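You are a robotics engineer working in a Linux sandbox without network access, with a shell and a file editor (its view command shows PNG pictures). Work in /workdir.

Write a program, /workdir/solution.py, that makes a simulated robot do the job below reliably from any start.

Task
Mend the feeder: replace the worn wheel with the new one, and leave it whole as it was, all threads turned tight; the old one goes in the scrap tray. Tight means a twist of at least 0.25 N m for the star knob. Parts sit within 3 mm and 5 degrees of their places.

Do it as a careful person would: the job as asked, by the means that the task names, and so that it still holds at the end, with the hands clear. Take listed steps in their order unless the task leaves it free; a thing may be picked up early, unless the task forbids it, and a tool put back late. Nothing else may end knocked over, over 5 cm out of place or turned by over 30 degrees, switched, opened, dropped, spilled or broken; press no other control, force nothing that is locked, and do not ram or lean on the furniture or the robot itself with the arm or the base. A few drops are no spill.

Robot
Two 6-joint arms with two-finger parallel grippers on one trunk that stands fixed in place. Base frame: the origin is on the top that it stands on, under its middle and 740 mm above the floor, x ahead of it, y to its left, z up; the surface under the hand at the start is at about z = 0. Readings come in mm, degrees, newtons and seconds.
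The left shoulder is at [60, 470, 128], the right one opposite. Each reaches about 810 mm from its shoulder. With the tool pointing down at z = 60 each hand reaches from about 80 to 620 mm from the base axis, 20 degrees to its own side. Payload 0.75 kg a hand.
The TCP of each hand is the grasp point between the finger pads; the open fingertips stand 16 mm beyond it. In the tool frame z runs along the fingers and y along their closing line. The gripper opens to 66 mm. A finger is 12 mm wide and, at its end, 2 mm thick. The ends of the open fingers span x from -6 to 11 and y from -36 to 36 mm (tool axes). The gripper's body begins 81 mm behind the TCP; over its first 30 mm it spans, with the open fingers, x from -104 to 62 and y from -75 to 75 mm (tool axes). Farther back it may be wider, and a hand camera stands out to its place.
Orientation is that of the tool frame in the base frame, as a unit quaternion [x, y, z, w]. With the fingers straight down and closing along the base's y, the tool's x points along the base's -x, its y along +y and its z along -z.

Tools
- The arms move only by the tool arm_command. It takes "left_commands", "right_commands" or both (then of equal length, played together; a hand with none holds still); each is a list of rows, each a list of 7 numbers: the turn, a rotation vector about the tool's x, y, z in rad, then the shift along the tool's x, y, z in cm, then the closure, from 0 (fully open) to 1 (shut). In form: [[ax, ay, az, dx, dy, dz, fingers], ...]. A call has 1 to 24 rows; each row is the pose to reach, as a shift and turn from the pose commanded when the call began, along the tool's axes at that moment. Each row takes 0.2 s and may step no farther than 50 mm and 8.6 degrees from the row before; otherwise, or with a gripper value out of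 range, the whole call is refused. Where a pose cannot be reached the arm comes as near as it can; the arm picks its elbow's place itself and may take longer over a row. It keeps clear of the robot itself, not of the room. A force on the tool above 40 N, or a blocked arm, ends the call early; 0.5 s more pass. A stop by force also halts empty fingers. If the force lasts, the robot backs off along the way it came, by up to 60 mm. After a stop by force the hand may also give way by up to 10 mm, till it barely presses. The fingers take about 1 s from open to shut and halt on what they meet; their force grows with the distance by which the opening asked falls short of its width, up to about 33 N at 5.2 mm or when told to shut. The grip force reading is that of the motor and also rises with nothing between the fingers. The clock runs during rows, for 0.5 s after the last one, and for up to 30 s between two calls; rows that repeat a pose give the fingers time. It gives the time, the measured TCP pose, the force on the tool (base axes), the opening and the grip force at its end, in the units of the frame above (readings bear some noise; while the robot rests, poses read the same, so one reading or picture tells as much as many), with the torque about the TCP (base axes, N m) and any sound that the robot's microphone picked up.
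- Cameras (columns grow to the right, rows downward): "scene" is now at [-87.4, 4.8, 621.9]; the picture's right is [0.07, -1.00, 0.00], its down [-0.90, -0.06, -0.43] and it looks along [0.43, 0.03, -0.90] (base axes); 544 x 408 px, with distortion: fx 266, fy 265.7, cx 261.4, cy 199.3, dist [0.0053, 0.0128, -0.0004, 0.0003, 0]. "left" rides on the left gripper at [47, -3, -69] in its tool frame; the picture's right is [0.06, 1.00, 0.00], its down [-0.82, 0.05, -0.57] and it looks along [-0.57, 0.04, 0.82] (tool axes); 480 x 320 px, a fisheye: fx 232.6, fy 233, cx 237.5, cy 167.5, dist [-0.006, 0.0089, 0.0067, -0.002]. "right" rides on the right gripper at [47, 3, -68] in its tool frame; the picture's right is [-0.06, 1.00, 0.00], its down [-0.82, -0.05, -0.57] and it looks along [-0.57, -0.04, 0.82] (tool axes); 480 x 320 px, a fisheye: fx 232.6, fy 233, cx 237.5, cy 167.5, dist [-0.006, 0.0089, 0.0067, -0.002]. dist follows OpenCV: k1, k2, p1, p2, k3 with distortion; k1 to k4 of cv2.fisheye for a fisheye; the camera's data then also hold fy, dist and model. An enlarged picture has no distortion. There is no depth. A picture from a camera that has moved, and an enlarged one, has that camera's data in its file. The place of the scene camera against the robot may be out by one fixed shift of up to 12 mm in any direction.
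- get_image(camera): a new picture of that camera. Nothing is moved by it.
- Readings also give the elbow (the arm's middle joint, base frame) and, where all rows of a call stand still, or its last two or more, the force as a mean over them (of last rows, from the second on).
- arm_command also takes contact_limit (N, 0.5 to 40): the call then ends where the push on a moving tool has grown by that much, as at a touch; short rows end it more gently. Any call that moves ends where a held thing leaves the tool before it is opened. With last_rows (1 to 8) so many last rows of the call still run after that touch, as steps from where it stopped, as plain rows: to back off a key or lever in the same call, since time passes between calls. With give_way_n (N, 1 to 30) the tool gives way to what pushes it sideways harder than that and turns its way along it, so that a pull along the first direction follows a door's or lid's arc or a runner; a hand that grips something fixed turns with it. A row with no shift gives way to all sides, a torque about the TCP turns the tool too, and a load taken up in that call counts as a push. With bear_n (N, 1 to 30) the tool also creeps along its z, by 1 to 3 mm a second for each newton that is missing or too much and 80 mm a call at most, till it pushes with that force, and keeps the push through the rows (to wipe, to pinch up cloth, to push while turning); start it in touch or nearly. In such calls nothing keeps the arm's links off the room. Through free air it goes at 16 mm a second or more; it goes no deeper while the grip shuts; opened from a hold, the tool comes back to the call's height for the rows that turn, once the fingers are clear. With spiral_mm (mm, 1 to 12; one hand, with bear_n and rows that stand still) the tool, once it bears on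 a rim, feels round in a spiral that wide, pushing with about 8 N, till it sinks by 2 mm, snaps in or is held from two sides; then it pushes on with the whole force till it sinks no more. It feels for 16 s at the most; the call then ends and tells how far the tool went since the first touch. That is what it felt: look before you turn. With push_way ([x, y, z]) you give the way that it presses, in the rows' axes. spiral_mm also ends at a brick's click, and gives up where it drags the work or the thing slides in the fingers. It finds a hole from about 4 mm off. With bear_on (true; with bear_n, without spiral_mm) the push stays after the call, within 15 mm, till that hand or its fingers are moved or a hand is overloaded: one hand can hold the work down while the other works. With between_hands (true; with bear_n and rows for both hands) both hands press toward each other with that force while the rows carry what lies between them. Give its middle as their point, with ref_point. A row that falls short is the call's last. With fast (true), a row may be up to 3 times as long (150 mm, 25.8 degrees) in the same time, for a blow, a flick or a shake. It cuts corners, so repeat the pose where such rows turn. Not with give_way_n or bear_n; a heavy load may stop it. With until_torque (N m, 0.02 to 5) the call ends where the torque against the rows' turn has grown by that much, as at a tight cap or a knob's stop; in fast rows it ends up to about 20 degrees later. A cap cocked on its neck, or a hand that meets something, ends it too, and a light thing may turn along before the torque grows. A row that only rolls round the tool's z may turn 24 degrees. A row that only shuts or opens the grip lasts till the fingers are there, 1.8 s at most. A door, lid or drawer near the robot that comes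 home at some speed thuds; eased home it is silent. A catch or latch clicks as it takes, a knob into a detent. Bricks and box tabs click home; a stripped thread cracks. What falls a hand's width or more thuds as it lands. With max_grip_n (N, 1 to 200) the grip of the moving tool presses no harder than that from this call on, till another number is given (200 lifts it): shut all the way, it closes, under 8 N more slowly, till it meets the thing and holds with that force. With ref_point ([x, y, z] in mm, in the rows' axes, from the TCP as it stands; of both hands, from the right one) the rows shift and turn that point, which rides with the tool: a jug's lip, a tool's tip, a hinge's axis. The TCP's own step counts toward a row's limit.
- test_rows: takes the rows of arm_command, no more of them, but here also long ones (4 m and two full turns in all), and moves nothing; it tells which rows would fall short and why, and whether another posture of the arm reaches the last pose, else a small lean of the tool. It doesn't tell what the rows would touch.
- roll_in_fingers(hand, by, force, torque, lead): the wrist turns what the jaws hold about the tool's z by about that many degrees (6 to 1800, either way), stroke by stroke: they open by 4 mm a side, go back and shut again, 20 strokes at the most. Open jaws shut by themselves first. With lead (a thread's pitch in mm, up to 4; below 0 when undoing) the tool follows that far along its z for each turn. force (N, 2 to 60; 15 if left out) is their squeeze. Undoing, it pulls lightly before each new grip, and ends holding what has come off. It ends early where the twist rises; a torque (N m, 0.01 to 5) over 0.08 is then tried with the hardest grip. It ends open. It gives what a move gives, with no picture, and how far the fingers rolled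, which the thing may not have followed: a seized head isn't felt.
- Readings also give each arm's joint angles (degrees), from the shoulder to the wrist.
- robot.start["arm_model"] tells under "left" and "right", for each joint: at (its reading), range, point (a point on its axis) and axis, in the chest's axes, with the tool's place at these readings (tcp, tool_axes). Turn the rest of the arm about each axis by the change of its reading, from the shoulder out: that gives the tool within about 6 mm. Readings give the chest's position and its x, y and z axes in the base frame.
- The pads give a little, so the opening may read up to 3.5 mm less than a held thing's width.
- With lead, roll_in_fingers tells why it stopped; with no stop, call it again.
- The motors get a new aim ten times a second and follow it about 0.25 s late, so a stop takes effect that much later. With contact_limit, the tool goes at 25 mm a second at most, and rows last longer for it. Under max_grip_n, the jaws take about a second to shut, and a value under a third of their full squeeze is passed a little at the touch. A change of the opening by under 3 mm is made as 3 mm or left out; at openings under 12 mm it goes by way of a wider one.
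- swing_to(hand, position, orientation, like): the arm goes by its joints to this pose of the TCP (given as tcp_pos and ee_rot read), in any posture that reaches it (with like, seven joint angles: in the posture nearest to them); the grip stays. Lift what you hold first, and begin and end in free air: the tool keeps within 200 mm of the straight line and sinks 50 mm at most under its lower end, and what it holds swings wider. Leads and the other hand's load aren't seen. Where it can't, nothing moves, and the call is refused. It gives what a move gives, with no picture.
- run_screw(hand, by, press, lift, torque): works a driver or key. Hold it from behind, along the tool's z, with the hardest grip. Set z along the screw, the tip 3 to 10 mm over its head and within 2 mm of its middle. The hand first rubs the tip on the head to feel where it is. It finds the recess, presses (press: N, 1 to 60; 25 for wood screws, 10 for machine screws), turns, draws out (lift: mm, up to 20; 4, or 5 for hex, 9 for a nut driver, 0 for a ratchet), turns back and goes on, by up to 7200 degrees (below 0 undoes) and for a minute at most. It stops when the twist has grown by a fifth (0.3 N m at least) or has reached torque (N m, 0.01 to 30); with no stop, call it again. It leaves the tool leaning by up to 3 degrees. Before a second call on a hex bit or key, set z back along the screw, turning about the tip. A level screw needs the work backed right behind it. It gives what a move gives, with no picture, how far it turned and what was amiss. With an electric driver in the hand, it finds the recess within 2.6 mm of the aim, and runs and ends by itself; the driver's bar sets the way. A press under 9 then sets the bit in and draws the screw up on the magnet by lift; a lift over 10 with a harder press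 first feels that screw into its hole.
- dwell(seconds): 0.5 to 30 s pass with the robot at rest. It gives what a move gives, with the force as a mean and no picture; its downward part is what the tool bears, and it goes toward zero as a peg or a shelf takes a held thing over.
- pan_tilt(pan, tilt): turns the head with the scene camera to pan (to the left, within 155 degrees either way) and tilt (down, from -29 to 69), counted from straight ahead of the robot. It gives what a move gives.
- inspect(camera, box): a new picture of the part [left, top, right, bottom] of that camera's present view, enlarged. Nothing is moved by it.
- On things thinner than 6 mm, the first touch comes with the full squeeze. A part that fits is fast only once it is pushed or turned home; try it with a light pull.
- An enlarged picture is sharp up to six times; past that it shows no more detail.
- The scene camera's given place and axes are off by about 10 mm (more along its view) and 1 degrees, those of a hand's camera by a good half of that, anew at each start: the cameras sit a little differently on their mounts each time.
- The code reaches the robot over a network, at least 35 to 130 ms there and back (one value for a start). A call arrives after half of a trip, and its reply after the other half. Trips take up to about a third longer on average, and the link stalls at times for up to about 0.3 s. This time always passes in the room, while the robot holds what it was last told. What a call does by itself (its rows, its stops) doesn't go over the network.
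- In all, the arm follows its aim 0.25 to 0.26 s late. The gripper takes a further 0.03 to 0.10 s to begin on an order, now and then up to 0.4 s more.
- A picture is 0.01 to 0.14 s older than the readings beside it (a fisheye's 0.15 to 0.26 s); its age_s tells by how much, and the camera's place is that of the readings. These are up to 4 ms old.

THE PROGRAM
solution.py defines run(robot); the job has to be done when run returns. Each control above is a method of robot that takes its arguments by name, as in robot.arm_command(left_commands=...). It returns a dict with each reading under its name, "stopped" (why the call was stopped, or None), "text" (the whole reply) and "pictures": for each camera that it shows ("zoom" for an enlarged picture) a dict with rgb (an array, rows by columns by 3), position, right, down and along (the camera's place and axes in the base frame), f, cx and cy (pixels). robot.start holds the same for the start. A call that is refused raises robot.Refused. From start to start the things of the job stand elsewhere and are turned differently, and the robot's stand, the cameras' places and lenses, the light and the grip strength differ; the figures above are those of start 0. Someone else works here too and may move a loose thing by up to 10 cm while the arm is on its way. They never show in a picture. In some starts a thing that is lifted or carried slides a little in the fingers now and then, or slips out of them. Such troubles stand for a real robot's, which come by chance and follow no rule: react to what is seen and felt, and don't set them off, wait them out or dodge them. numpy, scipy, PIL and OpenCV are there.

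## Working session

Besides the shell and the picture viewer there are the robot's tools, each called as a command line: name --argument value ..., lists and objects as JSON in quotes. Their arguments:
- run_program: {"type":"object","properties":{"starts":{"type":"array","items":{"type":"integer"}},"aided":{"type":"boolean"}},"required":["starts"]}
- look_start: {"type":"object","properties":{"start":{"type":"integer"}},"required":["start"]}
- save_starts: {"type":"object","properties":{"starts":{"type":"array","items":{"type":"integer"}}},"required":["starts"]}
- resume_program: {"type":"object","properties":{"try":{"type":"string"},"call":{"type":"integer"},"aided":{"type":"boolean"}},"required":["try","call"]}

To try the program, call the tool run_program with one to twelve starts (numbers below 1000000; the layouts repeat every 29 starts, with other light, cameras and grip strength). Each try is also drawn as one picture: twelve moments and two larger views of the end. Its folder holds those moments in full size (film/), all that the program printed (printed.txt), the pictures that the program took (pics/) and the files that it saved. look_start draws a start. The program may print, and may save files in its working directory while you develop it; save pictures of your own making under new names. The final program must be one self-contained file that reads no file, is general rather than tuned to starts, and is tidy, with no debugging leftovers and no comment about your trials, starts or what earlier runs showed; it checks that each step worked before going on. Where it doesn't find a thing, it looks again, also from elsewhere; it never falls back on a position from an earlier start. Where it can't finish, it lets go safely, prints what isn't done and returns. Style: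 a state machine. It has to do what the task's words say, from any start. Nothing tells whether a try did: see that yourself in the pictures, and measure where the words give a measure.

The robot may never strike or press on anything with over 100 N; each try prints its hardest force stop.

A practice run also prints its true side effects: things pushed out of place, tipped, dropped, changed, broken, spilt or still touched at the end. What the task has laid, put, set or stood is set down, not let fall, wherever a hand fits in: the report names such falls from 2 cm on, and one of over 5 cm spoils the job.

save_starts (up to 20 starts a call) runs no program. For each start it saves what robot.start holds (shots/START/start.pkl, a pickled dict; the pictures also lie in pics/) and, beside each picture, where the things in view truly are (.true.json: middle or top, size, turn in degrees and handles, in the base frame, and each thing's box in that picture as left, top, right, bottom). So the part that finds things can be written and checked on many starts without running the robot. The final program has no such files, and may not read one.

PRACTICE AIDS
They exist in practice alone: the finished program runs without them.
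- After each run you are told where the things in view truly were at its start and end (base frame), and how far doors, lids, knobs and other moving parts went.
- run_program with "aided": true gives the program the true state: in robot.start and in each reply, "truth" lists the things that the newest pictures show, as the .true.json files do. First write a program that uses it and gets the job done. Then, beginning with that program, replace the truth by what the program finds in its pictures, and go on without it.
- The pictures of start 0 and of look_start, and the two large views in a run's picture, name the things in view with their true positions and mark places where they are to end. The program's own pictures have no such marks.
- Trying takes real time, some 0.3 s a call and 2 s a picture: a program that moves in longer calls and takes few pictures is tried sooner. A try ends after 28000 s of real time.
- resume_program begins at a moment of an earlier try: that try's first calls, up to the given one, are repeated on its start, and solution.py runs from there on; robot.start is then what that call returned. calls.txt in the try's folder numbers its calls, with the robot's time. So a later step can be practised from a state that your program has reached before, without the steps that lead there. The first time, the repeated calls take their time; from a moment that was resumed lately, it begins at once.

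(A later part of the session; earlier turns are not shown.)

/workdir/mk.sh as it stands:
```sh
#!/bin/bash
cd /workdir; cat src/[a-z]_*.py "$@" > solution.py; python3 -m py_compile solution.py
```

```bash
cd /workdir && ./mk.sh dev/hooks.py && python3 dev/fake.py 1 7 2>&1 | tail -40; wc -l src/*.py
```

```text
  File "/tmp/all.py", line 1913, in new
    r = old(self, *a, **k); print(f'   [{CALLS[0]}] {name}', *show(self, r, *a, **k)); return r
  File "/tmp/all.py", line 1229, in find
    if fit.sure:
       ^^^^^^^^
AttributeError: 'FF' object has no attribute 'sure'. Did you mean: 'share'?
Traceback (most recent call last):
  File "/tmp/all.py", line 1961, in run
    try: job.run()
         ~~~~~~~^^
  File "/tmp/all.py", line 1693, in run
    state = getattr(self, state.name.lower())()
  File "/tmp/all.py", line 1929, in new
    print(f'== [{CALLS[0]}] {name}  t={time.time()-T0:.0f}s'); STATES.append((CALLS[0], name, snapshot(self))); return old(self)
                                                                                                                       ~~~^^^^^^
  File "/tmp/all.py", line 1735, in survey
    self.bench.find(self.view, thing)
    ~~~~~~~~~~~~~~~^^^^^^^^^^^^^^^^^^
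  File "/tmp/all.py", line 1913, in new
    r = old(self, *a, **k); print(f'   [{CALLS[0]}] {name}', *show(self, r, *a, **k)); return r
  File "/tmp/all.py", line 1229, in find
    if fit.sure:
       ^^^^^^^^
AttributeError: 'FF' object has no attribute 'sure'. Did you mean: 'share'?
######### 1
Traceback (most recent call last):
  File "/tmp/all.py", line 1961, in run
    try: job.run()
         ~~~~~~~^^
calls 10 real 0s cpu 1s
RESULT 1 rows 48 mast 251 qmin [ -3. -33.  62.  -0.  94.  -3.] qmax [ 56.  14. 120.   0. 107.  55.]
######### 7
Traceback (most recent call last):
  File "/tmp/all.py", line 1961, in run
    try: job.run()
         ~~~~~~~^^
calls 21 real 0s cpu 1s
RESULT 7 rows 46 mast 185 qmin [ -3. -33.  27.  -0.  94.  -3.] qmax [ 67.  34. 120.   0. 120.  66.]
  126 src/a_geometry.py
  276 src/b_vision.py
  210 src/c_models.py
  150 src/d_cameras.py
  320 src/e_arm.py
  235 src/f_bench.py
  559 src/g_job.py
 1876 total
```

```bash
cd /workdir && cat src/a_geometry.py src/b_vision.py
```

```text
"""Mend the strap feeder: knob off, bridge plate off, worn wheel to the tray, new wheel on, plate on, knob tight.

The scene camera gives a map of the bench. The hand cameras fit outline models to the feeder and the parts, and
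these fits correct the arms' readings, so that each part is set by sight and then lowered by feel.
Lengths are in mm, angles in degrees unless said otherwise, poses are 4 x 4 matrices.
"""

from collections import Counter
from enum import Enum

import cv2
import numpy as np
from scipy.optimize import least_squares
from scipy.spatial import ConvexHull
from scipy.spatial.transform import Rotation

inv = np.linalg.inv
norm = np.linalg.norm
UP = np.array([0.0, 0.0, 1.0])
SAME = np.eye(4)


class Trouble(Exception):
    """A step did not work as it should."""


# ---------------------------------------------------------------- poses

def rot(vector):
    return Rotation.from_rotvec(vector).as_matrix()


def rotvec(matrix):
    return Rotation.from_matrix(matrix).as_rotvec()


def squared(matrix):
    """The rotation nearest to a matrix."""
    return Rotation.from_matrix(matrix).as_matrix()


def pose(position=(0, 0, 0), rotation=np.eye(3)):
    T = np.eye(4)
    T[:3, :3], T[:3, 3] = rotation, position
    return T


def flat(x=0.0, y=0.0, z=0.0, yaw=0.0):
    """An upright pose."""
    c, s = np.cos(np.radians(yaw)), np.sin(np.radians(yaw))
    return np.array([[c, -s, 0, x], [s, c, 0, y], [0, 0, 1, z], [0, 0, 0, 1]])


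def downward(x, y, z, yaw):
    """A tool pose with the fingers down and the camera's side towards yaw."""
    return flat(x, y, z, yaw) @ np.diag([1.0, -1.0, -1.0, 1.0])


def raised(T, height):
    return flat(z=height) @ T


def backed(tool, distance):
    """A tool pose drawn back along its fingers."""
    return tool @ flat(z=-distance)


def yaw_of(T):
    return np.degrees(np.arctan2(T[..., 1, 0], T[..., 0, 0]))


def tilt_of(T):
    """How far the pose's z leans from straight up."""
    return np.degrees(np.arccos(np.clip(T[..., 2, 2], -1, 1)))


def levelled(T, z=0.0):
    return flat(T[0, 3], T[1, 3], z, yaw_of(T))


def apart(A, B):
    """The level distance between poses."""
    return norm(A[..., :2, 3] - B[..., :2, 3], axis=-1)


def wrap(degrees, period=360.0):
    return (degrees + period / 2) % period - period / 2


def carry(T, points):
    """Points of a frame, in the outer frame; for one pose or an array of them."""
    return np.asarray(points, float) @ np.swapaxes(T[..., :3, :3], -1, -2) + T[..., None, :3, 3]


def gap(A, B):
    """The shift and the turn (rad) from pose A to pose B, along the outer axes."""
    return np.r_[B[:3, 3] - A[:3, 3], rotvec(B[:3, :3] @ A[:3, :3].T)]


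def nudged(T, step):
    """The inverse of gap."""
    return pose(T[:3, 3] + step[:3], rot(step[3:]) @ T[:3, :3])


def unit(vectors):
    return vectors / np.maximum(norm(vectors, axis=-1, keepdims=True), 1e-9)


def spread(mm, degrees):
    """A covariance of a pose, from standard deviations (one or three of each)."""
    return np.diag(np.r_[np.ones(3) * mm, np.ones(3) * np.radians(degrees)] ** 2)


def turned(covariance, T):
    """A pose's covariance along the axes of T, from that along the outer axes."""
    turn = np.kron(np.eye(2), T[:3, :3].T)
    return turn @ covariance @ turn.T


def excess(value, free, scale):
    """A cost that is nil up to free and one at scale beyond it."""
    return (np.maximum(value - free, 0) / scale) ** 2


def cheapest(costs):
    return np.unravel_index(np.argmin(costs), np.shape(costs))

# ---------------------------------------------------------------- fitting outlines to pictures

# An edge is known by the colour channel (weights on log R, G, B) that falls from its inside outward.
# The last kinds allow two channels: brown may lie on green or on red, and bare metal mirrors the room.
GREEN, BRIGHT, DARK, RED, WARM, YELLOW, COOL, METAL, BROWN, EITHER = range(10)
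CHANNELS = np.array([[-1, 1, 0], [0.3, 0.15, 0.15], [-0.2, -0.2, -0.2], [0.6, -0.6, 0],
                     [0.5, 0, -0.5], [0, 0.6, -0.6], [-1.5, 0, 1.5]], np.float32)
CHANNELS = CHANNELS[[(kind, kind) for kind in range(METAL)] + [(BRIGHT, COOL), (WARM, YELLOW), (BRIGHT, DARK)]]


class Shot:
    """An enlarged (pinhole) picture."""

    def __init__(self, picture):
        self.rgb = cv2.GaussianBlur(picture["rgb"].astype(np.float32), (0, 0), 0.8)
        self.log = np.log(self.rgb + 14)
        self.f = picture["f"]
        self.centre = np.array([picture["cx"], picture["cy"]])
        self.size = np.array(self.rgb.shape[1::-1])

    def project(self, points):
        return points[..., :2] / np.maximum(points[..., 2:], 1.0) * self.f + self.centre


def sample(image, pixels):
    pixels = pixels.astype(np.float32)
    return cv2.remap(image, pixels[..., 0], pixels[..., 1], cv2.INTER_LINEAR, borderMode=cv2.BORDER_REPLICATE)


def contrast(steps, kinds):
    """How well steps in log colour (a row of them for each outline point) suit the points' kinds of edge."""
    falls = steps @ CHANNELS[kinds].transpose(0, 2, 1)
    return np.maximum(falls[..., 0], falls[..., 1])


def edge_points(points, along, outward, kind, weight=1.0):
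    """Rows of an outline: point (3), direction (3), a direction to the outside (3), kind, weight."""
    rows = np.empty((len(points), 11))
    rows[:, :3], rows[:, 3:6], rows[:, 6:9], rows[:, 9], rows[:, 10] = points, along, outward, kind, weight
    return rows


def line(a, b, outward, kind, step=3.0, weight=1.0, trim=0.8):
    a, b = np.array(a, float), np.array(b, float)
    length = norm(b - a)
    s = np.linspace(trim, length - trim, max(2, int(length / step)))[:, None]
    return edge_points(a + unit(b - a) * s, unit(b - a), outward, kind, weight)


def polygon(corners, z, kind, step=3.0, weight=1.0, trim=0.8):
    """The outline of a level polygon with its corners given anticlockwise."""
    corners = np.c_[corners, np.full(len(corners), z)]
    return np.vstack([line(a, b, unit(np.cross(b - a, UP)), kind, step, weight, trim)
                      for a, b in zip(corners, np.roll(corners, -1, 0))])


def loop(points, z, kind, weight=1.0):
    """The outline of a smooth level curve with its points given anticlockwise."""
    points = np.c_[points, np.full(len(points), z)]
    along = unit(np.roll(points, -1, 0) - np.roll(points, 1, 0))
    return edge_points(points, along, np.cross(along, UP), kind, weight)


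def circle(radius, x=0.0, y=0.0, count=32, start=0.0):
    angles = np.radians(start) + np.arange(count) * 2 * np.pi / count
    return np.c_[x + radius * np.cos(angles), y + radius * np.sin(angles)]


def rectangle(half_x, half_y, x=0.0, y=0.0):
    return np.array([[1, 1], [-1, 1], [-1, -1], [1, -1]]) * [half_x, half_y] + [x, y]


def facing(rows, eye):
    """How squarely the wall at each outline point faces the eye (a cosine)."""
    return np.sum(rows[:, 6:9] * unit(eye - rows[:, :3]), 1)


def walled(points, z0, z1, eye, kind, foot_weight=0.5):
    """The silhouette of a prism with a smooth section."""
    top, foot = loop(points, z1, kind), loop(points, z0, kind, foot_weight)
    seen = facing(top, eye)
    rows = [top[(seen < 0) == (eye[2] > z1)], foot[((seen < 0) == (eye[2] < z0)) & (np.abs(seen) > 0.05)]]
    for i in np.flatnonzero(seen * np.roll(seen, -1) < 0):
        j = (i + 1) % len(points)
        p = points[i] + (points[j] - points[i]) * seen[i] / (seen[i] - seen[j])
        rows.append(line((*p, z0), (*p, z1), top[i, 6:9], kind, trim=2.0))
    return np.vstack(rows)


def on_faces(marks, z0, z1, eye):
    """Level marks, put on whichever of a body's two level faces is plainly in view."""
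    rows = [marks + np.eye(11)[2] * z for z, side in ((z0, -1), (z1, 1)) if side * unit(eye - z * UP)[2] > 0.25]
    return rows[0] if rows else marks[:0]


def rounded_box(low, high, radius, eye, kind, step=4.0, foot_weight=0.3):
    """The silhouette of a box with rounded edges."""
    low, high = np.array(low, float) + radius, np.array(high, float) - radius
    rows = []
    for axis in range(3):
        across = [k for k in range(3) if k != axis]
        for signs in ((1, 1), (1, -1), (-1, 1), (-1, -1)):
            a = low.copy()
            a[across] = np.where(np.array(signs) > 0, high[across], low[across])
            view = (eye - a)[across]
            for side in (1, -1):
                angle = np.arctan2(view[1], view[0]) + side * np.arccos(min(1.0, radius / norm(view)))
                out = np.zeros(3)
                out[across] = np.cos(angle), np.sin(angle)
                if np.all(out[across] * signs >= 0):
                    b = a.copy()
                    b[axis] = high[axis]
                    weight = foot_weight if axis < 2 and signs[1] < 0 else 1.0
                    rows.append(line(a + radius * out, b + radius * out, out, kind, step, weight))
    return np.vstack(rows)


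def corners_of(block):
    """The corners of an upright prism, given as its section and its lower and upper height."""
    section, low, high = block
    return np.vstack([np.c_[section, np.full(len(section), z)] for z in (low, high)])


def solid(points):
    """A convex body, as the planes that bound it."""
    return np.unique(np.round(ConvexHull(points).equations, 6), axis=0)


def prism(*block):
    return solid(corners_of(block))


def placed(solids, T, margin=0.0):
    return [planes @ inv(T) - [0, 0, 0, margin] for planes in solids]


def hidden(points, solids):
    """Which points a body hides from the origin."""
    hit = np.zeros(len(points), bool)
    for planes in solids:
        slope = points @ planes[:, :3].T
        t = -planes[:, 3] / np.where(np.abs(slope) < 1e-9, 1e-9, slope)
        enter = np.where(slope < 0, t, 0).max(1)
        hit |= enter < np.where(slope >= 0, t, 1).min(1).clip(max=1)
    return hit


def visible_outline(model, T, shot, blockers):
    """The model's outline at pose T (camera frame): points, pixels, outward pixel normals, kinds, weights."""
    rows = model.outline(inv(T)[:3, 3])
    points = carry(T, rows[:, :3])
    pixels = shot.project(points)
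    along = unit(shot.project(points + 0.1 * rows[:, 3:6] @ T[:3, :3].T) - pixels)
    normals = np.c_[along[:, 1], -along[:, 0]]
    side = np.sum(normals * (shot.project(points + 0.1 * rows[:, 6:9] @ T[:3, :3].T) - pixels), 1)
    normals *= np.sign(side)[:, None]
    keep = (points[:, 2] > 20) & np.all((pixels > 5) & (pixels < shot.size - 6), 1)
    beside = points + 1.2 * np.c_[normals, np.zeros(len(normals))]
    keep &= ~hidden(points, placed(model.solids, T, -0.4) + blockers) & ~hidden(beside, blockers)
    return points[keep], pixels[keep], normals[keep], rows[keep, 9].astype(int), rows[keep, 10]


def seek_edges(shot, pixels, normals, kinds, reach):
    """For each outline point: how far outward its edge lies in the picture (pixels), and how clear it is."""
    steps = np.arange(-np.ceil(reach) - 3, np.ceil(reach) + 3.1, 0.5)
    rays = pixels[:, None] + steps[None, :, None] * normals[:, None]
    sideways = normals[:, None, ::-1] * [1, -1]
    rgb = sum(sample(shot.rgb, rays + k * sideways) for k in (-1, 0, 1)) / 3
    fall = contrast(np.log((rgb[:, :-8] + 14) / (rgb[:, 8:] + 14)), kinds)[:, 1:-1]
    slope = norm(rgb[:, 2:] - rgb[:, :-2], axis=2)[:, 3:-3]
    left, mid, right = slope[:, :-2], slope[:, 1:-1], slope[:, 2:]
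    at = steps[5:-5]
    clear = np.clip(fall / 0.15, 0, 1) * np.clip(mid / 12, 0, 1) * (mid >= left) * (mid > right)
    best = np.argmax(clear * (mid + 1) ** 0.25 * np.exp(-0.5 * (at / reach) ** 2), 1)
    n = np.arange(len(pixels))
    left, mid, right = left[n, best], mid[n, best], right[n, best]
    finer = 0.25 * (right - left) / np.maximum(2 * mid - left - right, 1e-6)
    return at[best] + np.clip(finer, -0.25, 0.25), clear[n, best]


def best_shift(model, T, shot, blockers, mm):
    """Slide the model across the view by up to mm; returns the best score and the pose for it."""
    points, pixels, normals, kinds, _ = visible_outline(model, T, shot, blockers)
    if len(points) < 12:
        return 0.0, T
    every = max(1, len(points) // 150)
    points, normals, kinds = points[::every], normals[::every], kinds[::every]
    scale, sight = shot.f / np.median(points[:, 2]), unit(points.mean(0))
    step = max(1.5 / scale, mm / 16)
    grid = np.mgrid[-mm:mm + 1e-6:step, -mm:mm + 1e-6:step].reshape(2, -1).T
    across = unit(np.cross((0, 1, 0), sight))
    shifts = grid @ [across, np.cross(sight, across)]
    image = cv2.GaussianBlur(shot.log, (0, 0), step * scale * 0.6)
    at, out = shot.project(np.float32(points)[:, None] + np.float32(shifts)), normals[:, None] * (1 + step * scale)
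    fall = contrast(sample(image, at - out) - sample(image, at + out), kinds)
    score = np.clip(fall / 0.25, -0.5, 1).mean(0) * (1 - 0.1 * (norm(grid, axis=1) / mm) ** 2)
    return score.max(), nudged(T, np.r_[shifts[np.argmax(score)], 0, 0, 0])


class Fit:
    """A model's pose in the camera's frame, fitted to the edges in a picture."""

    def __init__(self, model, shot, start, guess, doubt, blockers, reach):
        self.model, self.shot, self.blockers = model, shot, blockers
        self.T, self.cov, self.share, self.count = start, doubt, 0.0, 0
        for mm in np.r_[np.geomspace(reach, 0.6, 6), 0.5, 0.5]:
            if not self.refine(guess, inv(doubt), mm):
                break

    @property
    def good(self):
        return self.share >= self.model.least_share and self.count >= self.model.least_count

    @property
    def sure(self):
        return self.good and self.share > self.model.least_share + 0.15

    @property
    def merit(self):
        """The points of the outline that lie on edges, less most of those that do not."""
        return self.count * (1.7 - 0.7 / max(self.share, 0.01))

    def refine(self, guess, prior, mm):
        """One step towards the edges within mm; keeps the share of the outline that lies on edges."""
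        points, pixels, normals, kinds, weight = visible_outline(self.model, self.T, self.shot, self.blockers)
        if len(points) < 12:
            self.share, self.count = 0.0, 0
            return False
        reach = np.clip(mm * self.shot.f / np.median(points[:, 2]), 2.0, 40.0)
        offset, clear = seek_edges(self.shot, pixels, normals, kinds, reach)
        pull = np.c_[normals, -np.sum(normals * points[:, :2], 1) / points[:, 2]] * self.shot.f / points[:, 2:]
        J, step, scale = np.c_[pull, np.cross(points - self.T[:3, 3], pull)], np.zeros(6), reach / 3
        for _ in range(5):
            w = weight * clear / (1 + ((offset - J @ step) / scale) ** 2) ** 2 / (2 * scale) ** 2
            self.cov = inv(J.T @ (J * w[:, None]) + prior)
            step = self.cov @ (J.T @ (w * offset) + prior @ gap(self.T, guess))
        self.T = nudged(self.T, step)
        met = (np.abs(offset - J @ step) < 1.4) & (clear > 0.25)
        self.share, self.count = np.average(met, weights=weight), int(met.sum())
        return True


def best_fit(model, shot, poses, doubt, blockers, search):
    """Fit a model that is expected at one of these poses, with this covariance (camera frame).

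    It is turned about one of its axes and moved along the line of sight, in steps that shift its outline by some
    millimetres, and slid across the view by up to search mm. The likeliest of these guesses are refined. While the
    best fit is unsure, the same is done about its next axis.
    """
    fits = []
    for k in (2, 0, 1):
        guesses = []
        for T in poses:
            sight, axis = unit(T[:3, 3]), T[:3, k]
            swing = min(np.radians(model.period / 2), 2 * np.sqrt(axis @ doubt[3:, 3:] @ axis))
            depths = ladder(2 * np.sqrt(sight @ doubt[:3, :3] @ sight), 7 / model.radii[2] * norm(T[:3, 3]))
            guesses += [nudged(T, np.r_[sight * mm, axis * angle])
                        for angle in ladder(swing, 5 / model.radii[k]) for mm in depths]
        slid = [(*best_shift(model, guess, shot, blockers, search), guess) for guess in guesses]
        for _, start, guess in sorted(slid, key=lambda s: -s[0])[:5 + 2 * len(poses)]:
            fits.append(Fit(model, shot, start, guess, doubt, blockers, np.clip(search / 3, 2.0, 6.0)))
            best = max(fits, key=lambda fit: fit.merit)
            if best.good and best.share > 0.9:
                return best
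        if best.sure:
            break
        poses = [best.T]
    return best


def ladder(limit, step):
    """Values a step apart, either side of nil, up to about a limit."""
    count = int(limit / step + 0.4)
    return step * np.arange(-count, count + 1)
```

```bash
cd /workdir && cat src/c_models.py src/d_cameras.py
```

```text
# ---------------------------------------------------------------- the things (origin under them)

POST_X, SHAFT_X, IDLER_X, STUD_X = -74.0, -28.0, 19.0, 68.0
THREAD_LENGTH, THREAD_PITCH = 7.7, 1.25
FULL_OPENING = 66.0


def grasp(x, y, z, yaw, lean=0.0, ahead=3.0):
    """A tool pose with the middle of the pads, which lies ahead of the TCP, at a point."""
    return downward(x, y, z, yaw) @ pose(rotation=rot([0, np.radians(lean), 0])) @ flat(-ahead)


def turnings(middle, angles):
    """Poses that turn a thing about its middle, by yaw, pitch and roll."""
    return np.array([pose(middle, turn) @ pose(np.negative(middle))
                     for turn in Rotation.from_euler("ZYX", angles, degrees=True).as_matrix()])


def all_round(middle, angles):
    """Grasps from all sides, with the closing line through a point and turned by each yaw, pitch and roll."""
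    grasps = [backed(grasp(*middle, 0, lean), mm) for mm in (8, 13) for lean in range(0, 360, 10)]
    return (turnings(middle, angles)[:, None] @ grasps).reshape(-1, 4, 4)


class Thing:
    """What is known of a thing's shape and looks.

    blocks: prisms that enclose it. solids: bodies that hide parts of its own outline. period: the turn after which
    it looks the same. twins: poses in which it looks nearly the same. patch, level and tint: the shape, height and
    colour of the patch by which it is first found. The colour is given by ranges for the logs of red over green,
    of green over blue and of the brightness, each against the table's.
    """

    period, twins, least_share, least_count = 360, [SAME], 0.7, 50

    def __init__(self):
        self.hull = [prism(*block) for block in self.blocks]
        self.bounds = np.vstack([corners_of(block) for block in self.blocks])
        self.radii = np.array([norm(np.cross(axis, self.bounds), axis=1).max() for axis in np.eye(3)])
        self.radius = self.radii[2]
        self.foot = polygon(self.blocks[0][0], 0, DARK, 15.0, trim=0.0)[:, :3]

    def lowest(self, T):
        return carry(T, self.bounds)[:, 2].min()


class Feeder(Thing):
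    """The base with its bolts, strap guides and pins; x points to the stud."""

    name, period, least_count = "feeder", 180, 70
    blocks = ([(rectangle(100, 60), 0, 30), (circle(18.5, IDLER_X, count=12), 30, 58)]
              + [(rectangle(5.2, 8, 0, y), 30, 51) for y in (-48.5, 48.5)]
              + [(circle(8, x, count=8), 30, 59) for x in (POST_X, STUD_X)]
              + [(circle(4, x, count=8), 30, 70) for x in (POST_X, SHAFT_X, IDLER_X)]
              + [(circle(4, STUD_X, count=8), 59, 83)])
    patch, level, tint = rectangle(100, 60), 30, [(-9, -0.1), (-0.12, 9), (-2.4, 9)]
    guides = [rectangle(1.75, 8.05, x, y) for x in (-3.45, 3.45) for y in (-48.5, 48.5)]
    marks = np.vstack([polygon(circle(4.5, x, y, 6), 32.9, BRIGHT, 2.0, trim=1.3) for x, y in rectangle(88, 48)]
                      + [polygon(guide, 51.0, BRIGHT, 3.0, 0.5) for guide in guides]
                      + [loop(circle(2.8, x, count=12), 71.0, BRIGHT, 0.5) for x in (POST_X, SHAFT_X, IDLER_X)]
                      + [loop(circle(8.0, x, count=24), 59.1, BRIGHT) for x in (POST_X, STUD_X)]
                      + [loop(circle(3.0, STUD_X, count=12), 83.1, BRIGHT),
                         loop(circle(14.05, SHAFT_X, count=24), 33.7, BRIGHT)])
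    solids = ([prism(guide, 29, 51) for guide in guides]
              + [prism(circle(8, x, count=12), 29, 59) for x in (POST_X, STUD_X)]
              + [prism(circle(4.6, x, count=10), 57, 69.3) for x in (POST_X, SHAFT_X, IDLER_X)]
              + [prism(circle(4.6, STUD_X, count=10), 59, 81.5), prism(circle(18.5, IDLER_X, count=12), 29, 58),
                 prism(rectangle(6.6, 6.6, SHAFT_X), 34, 57)])

    def outline(self, eye):
        return np.vstack([rounded_box((-100, -60, 0.5), (100, 60, 29.7), 5.0, eye, GREEN), self.marks])


class Tray(Thing):
    name, period, least_share, least_count = "scrap tray", 180, 0.55, 30
    blocks = ([(rectangle(85, 70), 0, 0.1)] + [(rectangle(5, 70, x), 0, 40) for x in (-80, 80)]
              + [(rectangle(85, 5, 0, y), 0, 40) for y in (-65, 65)])
    patch, level, tint = rectangle(85, 70), 35, [(0.35, 9), (-9, 0.15), (-9, 9)]
    solids, floor = [], 4.0

    def outline(self, eye):
        return polygon(rectangle(85, 70), 40, RED, 3.0, trim=4.0)


class Part(Thing):
    """A thing that the hands move.

    seat: its pose on the feeder. thread: how far it rises there before it is free. entry: how far above the seat
    it leaves the pins. size: of what the pads grip. opening: of the fingers round it. grasps: tool poses in its
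    frame. tumbles: how it may lie after a fall. odd_grasps: tool poses for taking it up from there.
    """

    thread = 0.0
    tumbles = turnings((0, 0, 12), [(0, 0, 0)] + [(yaw, 0, roll) for yaw in range(0, 360, 24) for roll in (30, 60, 90)])

    def width(self, grasp):
        return norm(grasp[:3, 1] * self.size)

    def slant(self, T):
        """How far a pose is from one in which the part would settle the right way up."""
        return tilt_of(T)


class Knob(Part):
    name, period, least_share = "star knob", 72, 0.55
    blocks = [(circle(19.5, count=12), 0, 19.5)]
    patch, level, tint = circle(18), 16, [(0.2, 9), (-9, 0.15), (-9, 9)]
    solids = [prism(circle(14.5, count=10), 3, 19)]
    star = circle(1.0, count=80) * (16.87 + 1.95 * np.cos(np.arange(80) * np.pi / 8))[:, None]
    bush = np.vstack([loop(circle(5.94, count=24), 0, YELLOW), loop(circle(4.25, count=24), 0, DARK, 0.3)])
    twins = [SAME, pose((0, 0, 22.25), rot([np.pi, 0, 0]))]
    seat, thread, entry, size, opening = flat(STUD_X, 0, 66.8), THREAD_LENGTH, 16.5, (35.5, 35.5, 19.0), 50.0
    grasps = np.array([grasp(0, 0, 21, yaw, ahead=0.0) for yaw in range(0, 360, 72)])
    odd_grasps = all_round((0, 0, 11), [(yaw, 0, 0) for yaw in range(0, 360, 18)] + [(0, 0, 90), (0, 0, -90)])

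    def outline(self, eye):
        return np.vstack([walled(self.star, 3.0, 19.25, eye, RED), on_faces(self.bush, 0.0, 19.25, eye)])


class Plate(Part):
    name, least_share = "bridge plate", 0.65
    bar, handle = rectangle(86, 16.05, -2), ((-16.85, -7.85, 0), (7.85, 7.85, 25.95))
    blocks = [(bar, 0, 8), (rectangle(12.5, 8, -4.5), 8, 26)]
    twins = turnings((-2, 0, 4), [(yaw, 0, roll) for roll in (0, 180) for yaw in (0, 180)])
    patch, level, tint = rectangle(86, 15), 8, [(-0.2, 0.02), (-9, -0.04), (-0.8, 9)]
    solids = [prism(bar, 0, 8), prism(rectangle(11.5, 7, -4.5), 8, 25)]
    face = np.vstack([polygon(bar, 0, METAL)]
                     + [loop(circle(4.62, x, count=16), 0, DARK) for x in (POST_X, SHAFT_X, IDLER_X, STUD_X)])
    shaded_face = edge_points(*np.hsplit(face[::2, :9], 3), EITHER)
    flanks = [np.vstack([line((-88, y, z), (84, y, z), (0, 0, z - 4), METAL, 5.0) for z in (0, 8)]
                        + [line((x, y, 0), (x, y, 8), (x, 0, 0), METAL, 0.8) for x in (-88, 84)]) for y in (-16, 16)]
    seat, entry, size, opening = flat(0, 0, 58.8), 24.3, (24.5, 32.1, 8.0), 35.0
    grasps = np.array([grasp(-4.5, 0, 28.5, yaw, lean) for yaw in (90, -90) for lean in (0, 10, -10)])
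    tumbles = turnings((0, 0, 8), [(0, pitch, roll) for pitch in (0, 15, -15) for roll in range(-110, 111, 22)])
    odd_grasps = all_round((-4.5, 0, 21), [(90, 0, 0), (-90, 0, 0)])
    odd_grasps = np.concatenate([odd_grasps[tilt_of(odd_grasps) > 95], twins[2:] @ grasp(-2, 0, 15, 0)])

    def slant(self, T):
        return tilt_of(T) + 120 * np.abs(T[..., 2, 0])

    def outline(self, eye):
        handle = rounded_box(*self.handle, 3.0, eye, DARK, 1.5)
        bar = ([on_faces(self.face, 0, 8, eye)] if abs(unit(eye)[2]) > 0.55
               else [on_faces(self.shaded_face, 0, 8, eye), self.flanks[int(eye[1] > 0)]])
        return np.vstack([*bar, handle[handle[:, 2] > 10]])


class Wheel(Part):
    period = 90
    blocks = [(circle(26.5, count=16), 0, 24)]
    patch, level = circle(27), 18
    solids = [prism(circle(25.5, count=16), 1, 23)]
    hub = np.vstack([loop(circle(14.57, count=40), 0, COOL), polygon(rectangle(6.35, 6.35), 0, DARK, 1.3)])
    seat, entry, size, opening = flat(SHAFT_X, 0, 33.7), 37.5, (51.5, 51.5, 24.0), FULL_OPENING
    grasps = np.array([grasp(0, 0, 21, yaw, lean) for yaw in range(0, 360, 15) for lean in (0, 12, -12)])
    odd_grasps = all_round((0, 0, 12), [(yaw, 0, 0) for yaw in range(0, 360, 15)] + [(0, 0, 90), (0, 0, -90)])

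    def __init__(self, name, rim, tint):
        super().__init__()
        self.name, self.rim, self.tint = name, rim, tint

    def slant(self, T):
        return np.minimum(tilt_of(T), 180 - tilt_of(T))

    def outline(self, eye):
        return np.vstack([walled(circle(26, count=72), 1.05, 22.95, eye, self.rim), on_faces(self.hub, 0, 24, eye)])


FEEDER, TRAY, KNOB, PLATE = Feeder(), Tray(), Knob(), Plate()
NEW_WHEEL = Wheel("new wheel", WARM, [(0.15, 9), (0.17, 9), (-1.2, 9)])
WORN_WHEEL = Wheel("worn wheel", BROWN, [(0.09, 0.5), (-0.04, 0.3), (-2.6, -0.3)])
THINGS = [FEEDER, TRAY, NEW_WHEEL, WORN_WHEEL, PLATE, KNOB]


class Fingers:
    """The two fingers at a given opening, in the tool's frame."""

    solids, radii, period, least_share, least_count = [], [60.0] * 3, 360, 0.85, 60

    def __init__(self, opening):
        self.half = opening / 2

    def outline(self, eye):
        rows = []
        for side in (1, -1):
            near, far = np.array([8.6, side * (self.half + 0.1), 16.0]), np.array([-1.5, side * self.half, 15.6])
            rows += [line(near, near + (5.3, side * 16.1, -31), (1, 0, 0), DARK, 1.5),
                     line(near, far, (0, -side, 0), DARK, 0.7),
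                     line(far, far + (-15.6, side * 4.5, -41), (0, -side, 0), DARK, 1.5)]
        return np.vstack(rows)

    def hull(self):
        finger = np.array([[8.6, 0, 16], [8.6, 1, 16], [-1.5, 0, 16], [-1.5, 1, 16], [19, 31, -44], [19, 4, -44],
                           [-24, 31, -44], [-24, 4, -44]])
        mount = np.array([[x, y, z] for x in (-30, 29) for y in (12, 90) for z in (-36, -62)])
        return [solid((body + (0, self.half, 0)) * (1, side, 1)) for body in (finger, mount) for side in (1, -1)]

    def skin(self):
        """Points on the outside of the fingers."""
        points = np.array([[-6, 2, 16], [11, 2, 16], [-12, 10, 0], [13, 10, 0], [-18, 20, -20], [16, 20, -20],
                           [-24, 31, -44], [19, 31, -44]]) + (0, self.half, 0)
        return np.vstack([points, points * (1, -1, 1)])


# Points on the outside of the gripper's body, its camera and the wrist, in the tool's frame.
HAND = np.array([[x, y, z] for z in (-81, -150) for x, y in
                 [(-104, -20), (-104, 20), (-70, -45), (-70, 45), (-35, -75), (-35, 75), (35, -75), (35, 75),
                  (0, -75), (0, 75), (62, -25), (62, 25)]] + [[62, 0, -55]], float)


# ---------------------------------------------------------------- cameras

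# The bench is mapped on a level grid.
CELL, GRID_CORNER, GRID_SHAPE = 4.0, np.array([-120.0, -680.0]), (210, 340)
GRID = np.indices(GRID_SHAPE).transpose(1, 2, 0) * CELL + GRID_CORNER


def paint(image, corners, value, corner=GRID_CORNER):
    """Fill the convex hull of level points on a grid."""
    cells = np.round((corners[:, :2] - corner)[:, ::-1] / CELL * 16).astype(np.int32)
    return cv2.fillConvexPoly(image, cv2.convexHull(cells), value, shift=4)


def disc(radius):
    return cv2.getStructuringElement(cv2.MORPH_ELLIPSE, (2 * round(radius / CELL) + 1,) * 2)


def depth_in(mask):
    """How far each cell lies inside a mask."""
    return np.minimum(cv2.distanceTransform(mask.astype(np.uint8), cv2.DIST_L2, 5), 250) * CELL


def camera_pose(picture):
    return pose(picture["position"], squared(np.column_stack([picture["right"], picture["down"], picture["along"]])))


class Lens:
    """One of the robot's cameras."""

    def __init__(self, robot, name):
        picture = robot.start["pictures"][name]
        self.robot, self.name = robot, name
        self.size = np.array(picture["rgb"].shape[1::-1])
        self.f = np.array([picture["f"], picture.get("fy", picture["f"])])
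        self.centre = np.array([picture["cx"], picture["cy"]])
        self.fisheye = picture.get("model") == "fisheye"
        self.dist = np.array(picture.get("dist", np.zeros(4)), float)[:4 if self.fisheye else 2]

    def project(self, points):
        rays = points[..., :2] / np.maximum(points[..., 2:], 1.0)
        radius = np.maximum(norm(rays, axis=-1, keepdims=True), 1e-9)
        bent = np.arctan(radius) if self.fisheye else radius
        bent = bent * (1 + sum(k * bent ** (2 * n + 2) for n, k in enumerate(self.dist)))
        return rays * bent / radius * self.f + self.centre

    def picture(self):
        return self.robot.get_image(camera=self.name)["pictures"][self.name]

    def shoot(self, points, margin):
        """An enlarged picture round these points (camera frame), with a margin in mm."""
        depth = np.maximum(points[:, 2:], 20.0)
        rays = points[:, :2] / depth
        low = np.clip((rays - margin / depth).min(0), (-1.25, -1.7), (1.1, 0.75))
        high = np.clip((rays + margin / depth).max(0), low + 0.1, (1.25, 0.9))
        box = self.fisheye_box(low, high) if self.fisheye else self.plain_box(low, high)
        return Shot(self.robot.inspect(camera=self.name, box=[int(b) for b in box])["pictures"]["zoom"])

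    def plain_box(self, low, high):
        low, high = self.project(np.c_[[low, high], [1, 1]])
        size = self.size * np.clip(max((high - low) / self.size), 1 / 6, 1)
        corner = np.clip((low + high - size) / 2, 0, self.size - size)
        return np.r_[corner, corner + size]

    def fisheye_box(self, low, high):
        """The box whose straightened picture, which is square, holds these rays."""
        K = np.array([[self.f[0], 0, self.centre[0]], [0, self.f[1], self.centre[1]], [0, 0, 1]])
        middle, half = (low + high) / 2, max(high - low) / 2

        def misfit(box):
            pixels = np.array([[(u, v) for u in np.linspace(*box[::2], 5) for v in np.linspace(*box[1::2], 5)]])
            rays = cv2.fisheye.undistortPoints(pixels, K, self.dist).reshape(-1, 2)
            a, b = rays.min(0), rays.max(0)
            return [*((a + b) / 2 - middle), (b - a)[0] / 2 - half, 0.02 * ((b - a)[1] - half)]

        bounds = np.r_[0, 0, 24, 12], np.r_[self.size - (24, 12), self.size]
        centre = np.arctan(middle) * self.f + self.centre
        box = np.clip(np.r_[centre - 20, centre + 20], bounds[0] + 1, bounds[1] - 1)
        box = np.round(least_squares(misfit, box, bounds=bounds, max_nfev=30).x)
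        return np.r_[box[:2], np.maximum(box[2:], box[:2] + (24, 12))]


class View:
    """A whole picture of the bench, laid out on the grid. An earlier picture from the same place shows changes."""

    def __init__(self, lens, camera=None, blockers=(), earlier=None):
        picture = lens.picture()
        self.lens, self.blockers = lens, list(blockers)
        self.camera = camera_pose(picture) if camera is None else camera
        self.log = np.log(cv2.GaussianBlur(picture["rgb"].astype(np.float32), (0, 0), 0.7) + 8)
        self.change = norm(self.log - (self.log if earlier is None else earlier), axis=2)
        log, seen = self.laid_out(self.log, 0.0)
        middle = log[seen & (norm((GRID - (230, 0)) / (170, 380), axis=2) < 1)]
        middle = middle if len(middle) else log.reshape(-1, 3)
        self.table = np.median(middle[middle.sum(1) >= np.median(middle.sum(1))], 0)

    def laid_out(self, image, level):
        """The values that an image from this camera gives the cells at a height, and which cells it shows."""
        pixels = self.lens.project(carry(inv(self.camera), np.dstack([GRID, np.full(GRID_SHAPE, level)])))
        pixels = pixels.clip(-1e4, 1e4)
        return sample(image, pixels), np.all((pixels > 1) & (pixels < self.lens.size - 2), 2)

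    def colours(self, level):
        log, seen = self.laid_out(self.log, level)
        r, g, b = np.moveaxis(log - self.table, 2, 0)
        return r - g, g - b, (r + g + b) / 3, seen

    def tinted(self, thing):
        """Which cells have a thing's colour."""
        *colours, seen = self.colours(thing.level)
        return np.all([seen] + [(c > low) & (c < high) for c, (low, high) in zip(colours, thing.tint)], 0)

    def changed(self, thing):
        """Which cells, at a thing's height, show something that was not there earlier."""
        change, seen = self.laid_out(self.change, thing.level)
        return seen & (change > 0.25) & ~self.bare()

    def bare(self):
        """Which cells show the empty table."""
        red, yellow, light, seen = self.colours(0.0)
        warm, green = cv2.blur(red + yellow, (3, 3)), cv2.blur(yellow - red, (3, 3)) / 2
        even = np.hypot(*np.gradient(light)) < 0.045
        bare = (seen & even & (np.abs(warm - 0.04) < 0.12) & (np.abs(green) < 0.05) & (light > -1.0)).astype(np.uint8)
        return cv2.morphologyEx(cv2.morphologyEx(bare, cv2.MORPH_CLOSE, disc(4)), cv2.MORPH_OPEN, disc(20)) > 0

    def patches(self, thing, mask, count):
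        """Poses in the arms' reach at which a mask shows a patch like the thing's, the likeliest first."""
        half = int(norm(thing.patch, axis=1).max() / CELL) + 6
        yaws = range(0, 180, 6) if thing.period >= 180 else [0]
        scores = []
        for yaw in yaws:
            corners = thing.patch @ flat(yaw=yaw)[:2, :2].T
            inside = paint(np.zeros((2 * half + 1,) * 2, np.float32), corners, 1.0, -half * CELL)
            rim = cv2.dilate(inside, disc(14)) - cv2.dilate(inside, disc(4))
            kernel = inside / inside.sum() - rim / rim.sum()
            scores.append(cv2.filter2D(np.float32(mask), -1, kernel, borderType=cv2.BORDER_CONSTANT))
        near = (depth_in(~self.bare()) < thing.radius + 70) / (1 + excess(GRID[..., 0], 420, 140))
        score, turn = np.max(scores, 0) * near, np.argmax(scores, 0)
        found = []
        while len(found) < count and score.max() > 0.2:
            cell = np.unravel_index(np.argmax(score), GRID_SHAPE)
            found.append(flat(*GRID[cell], 0, yaws[turn[cell]]))
            score[norm(GRID - GRID[cell], axis=2) < (half - 2) * CELL] = 0
        return found

    def silhouette(self, thing, T):
        """Where the picture shows a thing against the table."""
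        eye, points = self.camera[:3, 3], carry(T, thing.bounds)
        return eye + (points - eye) * eye[2] / (eye[2] - points[:, 2:])
```

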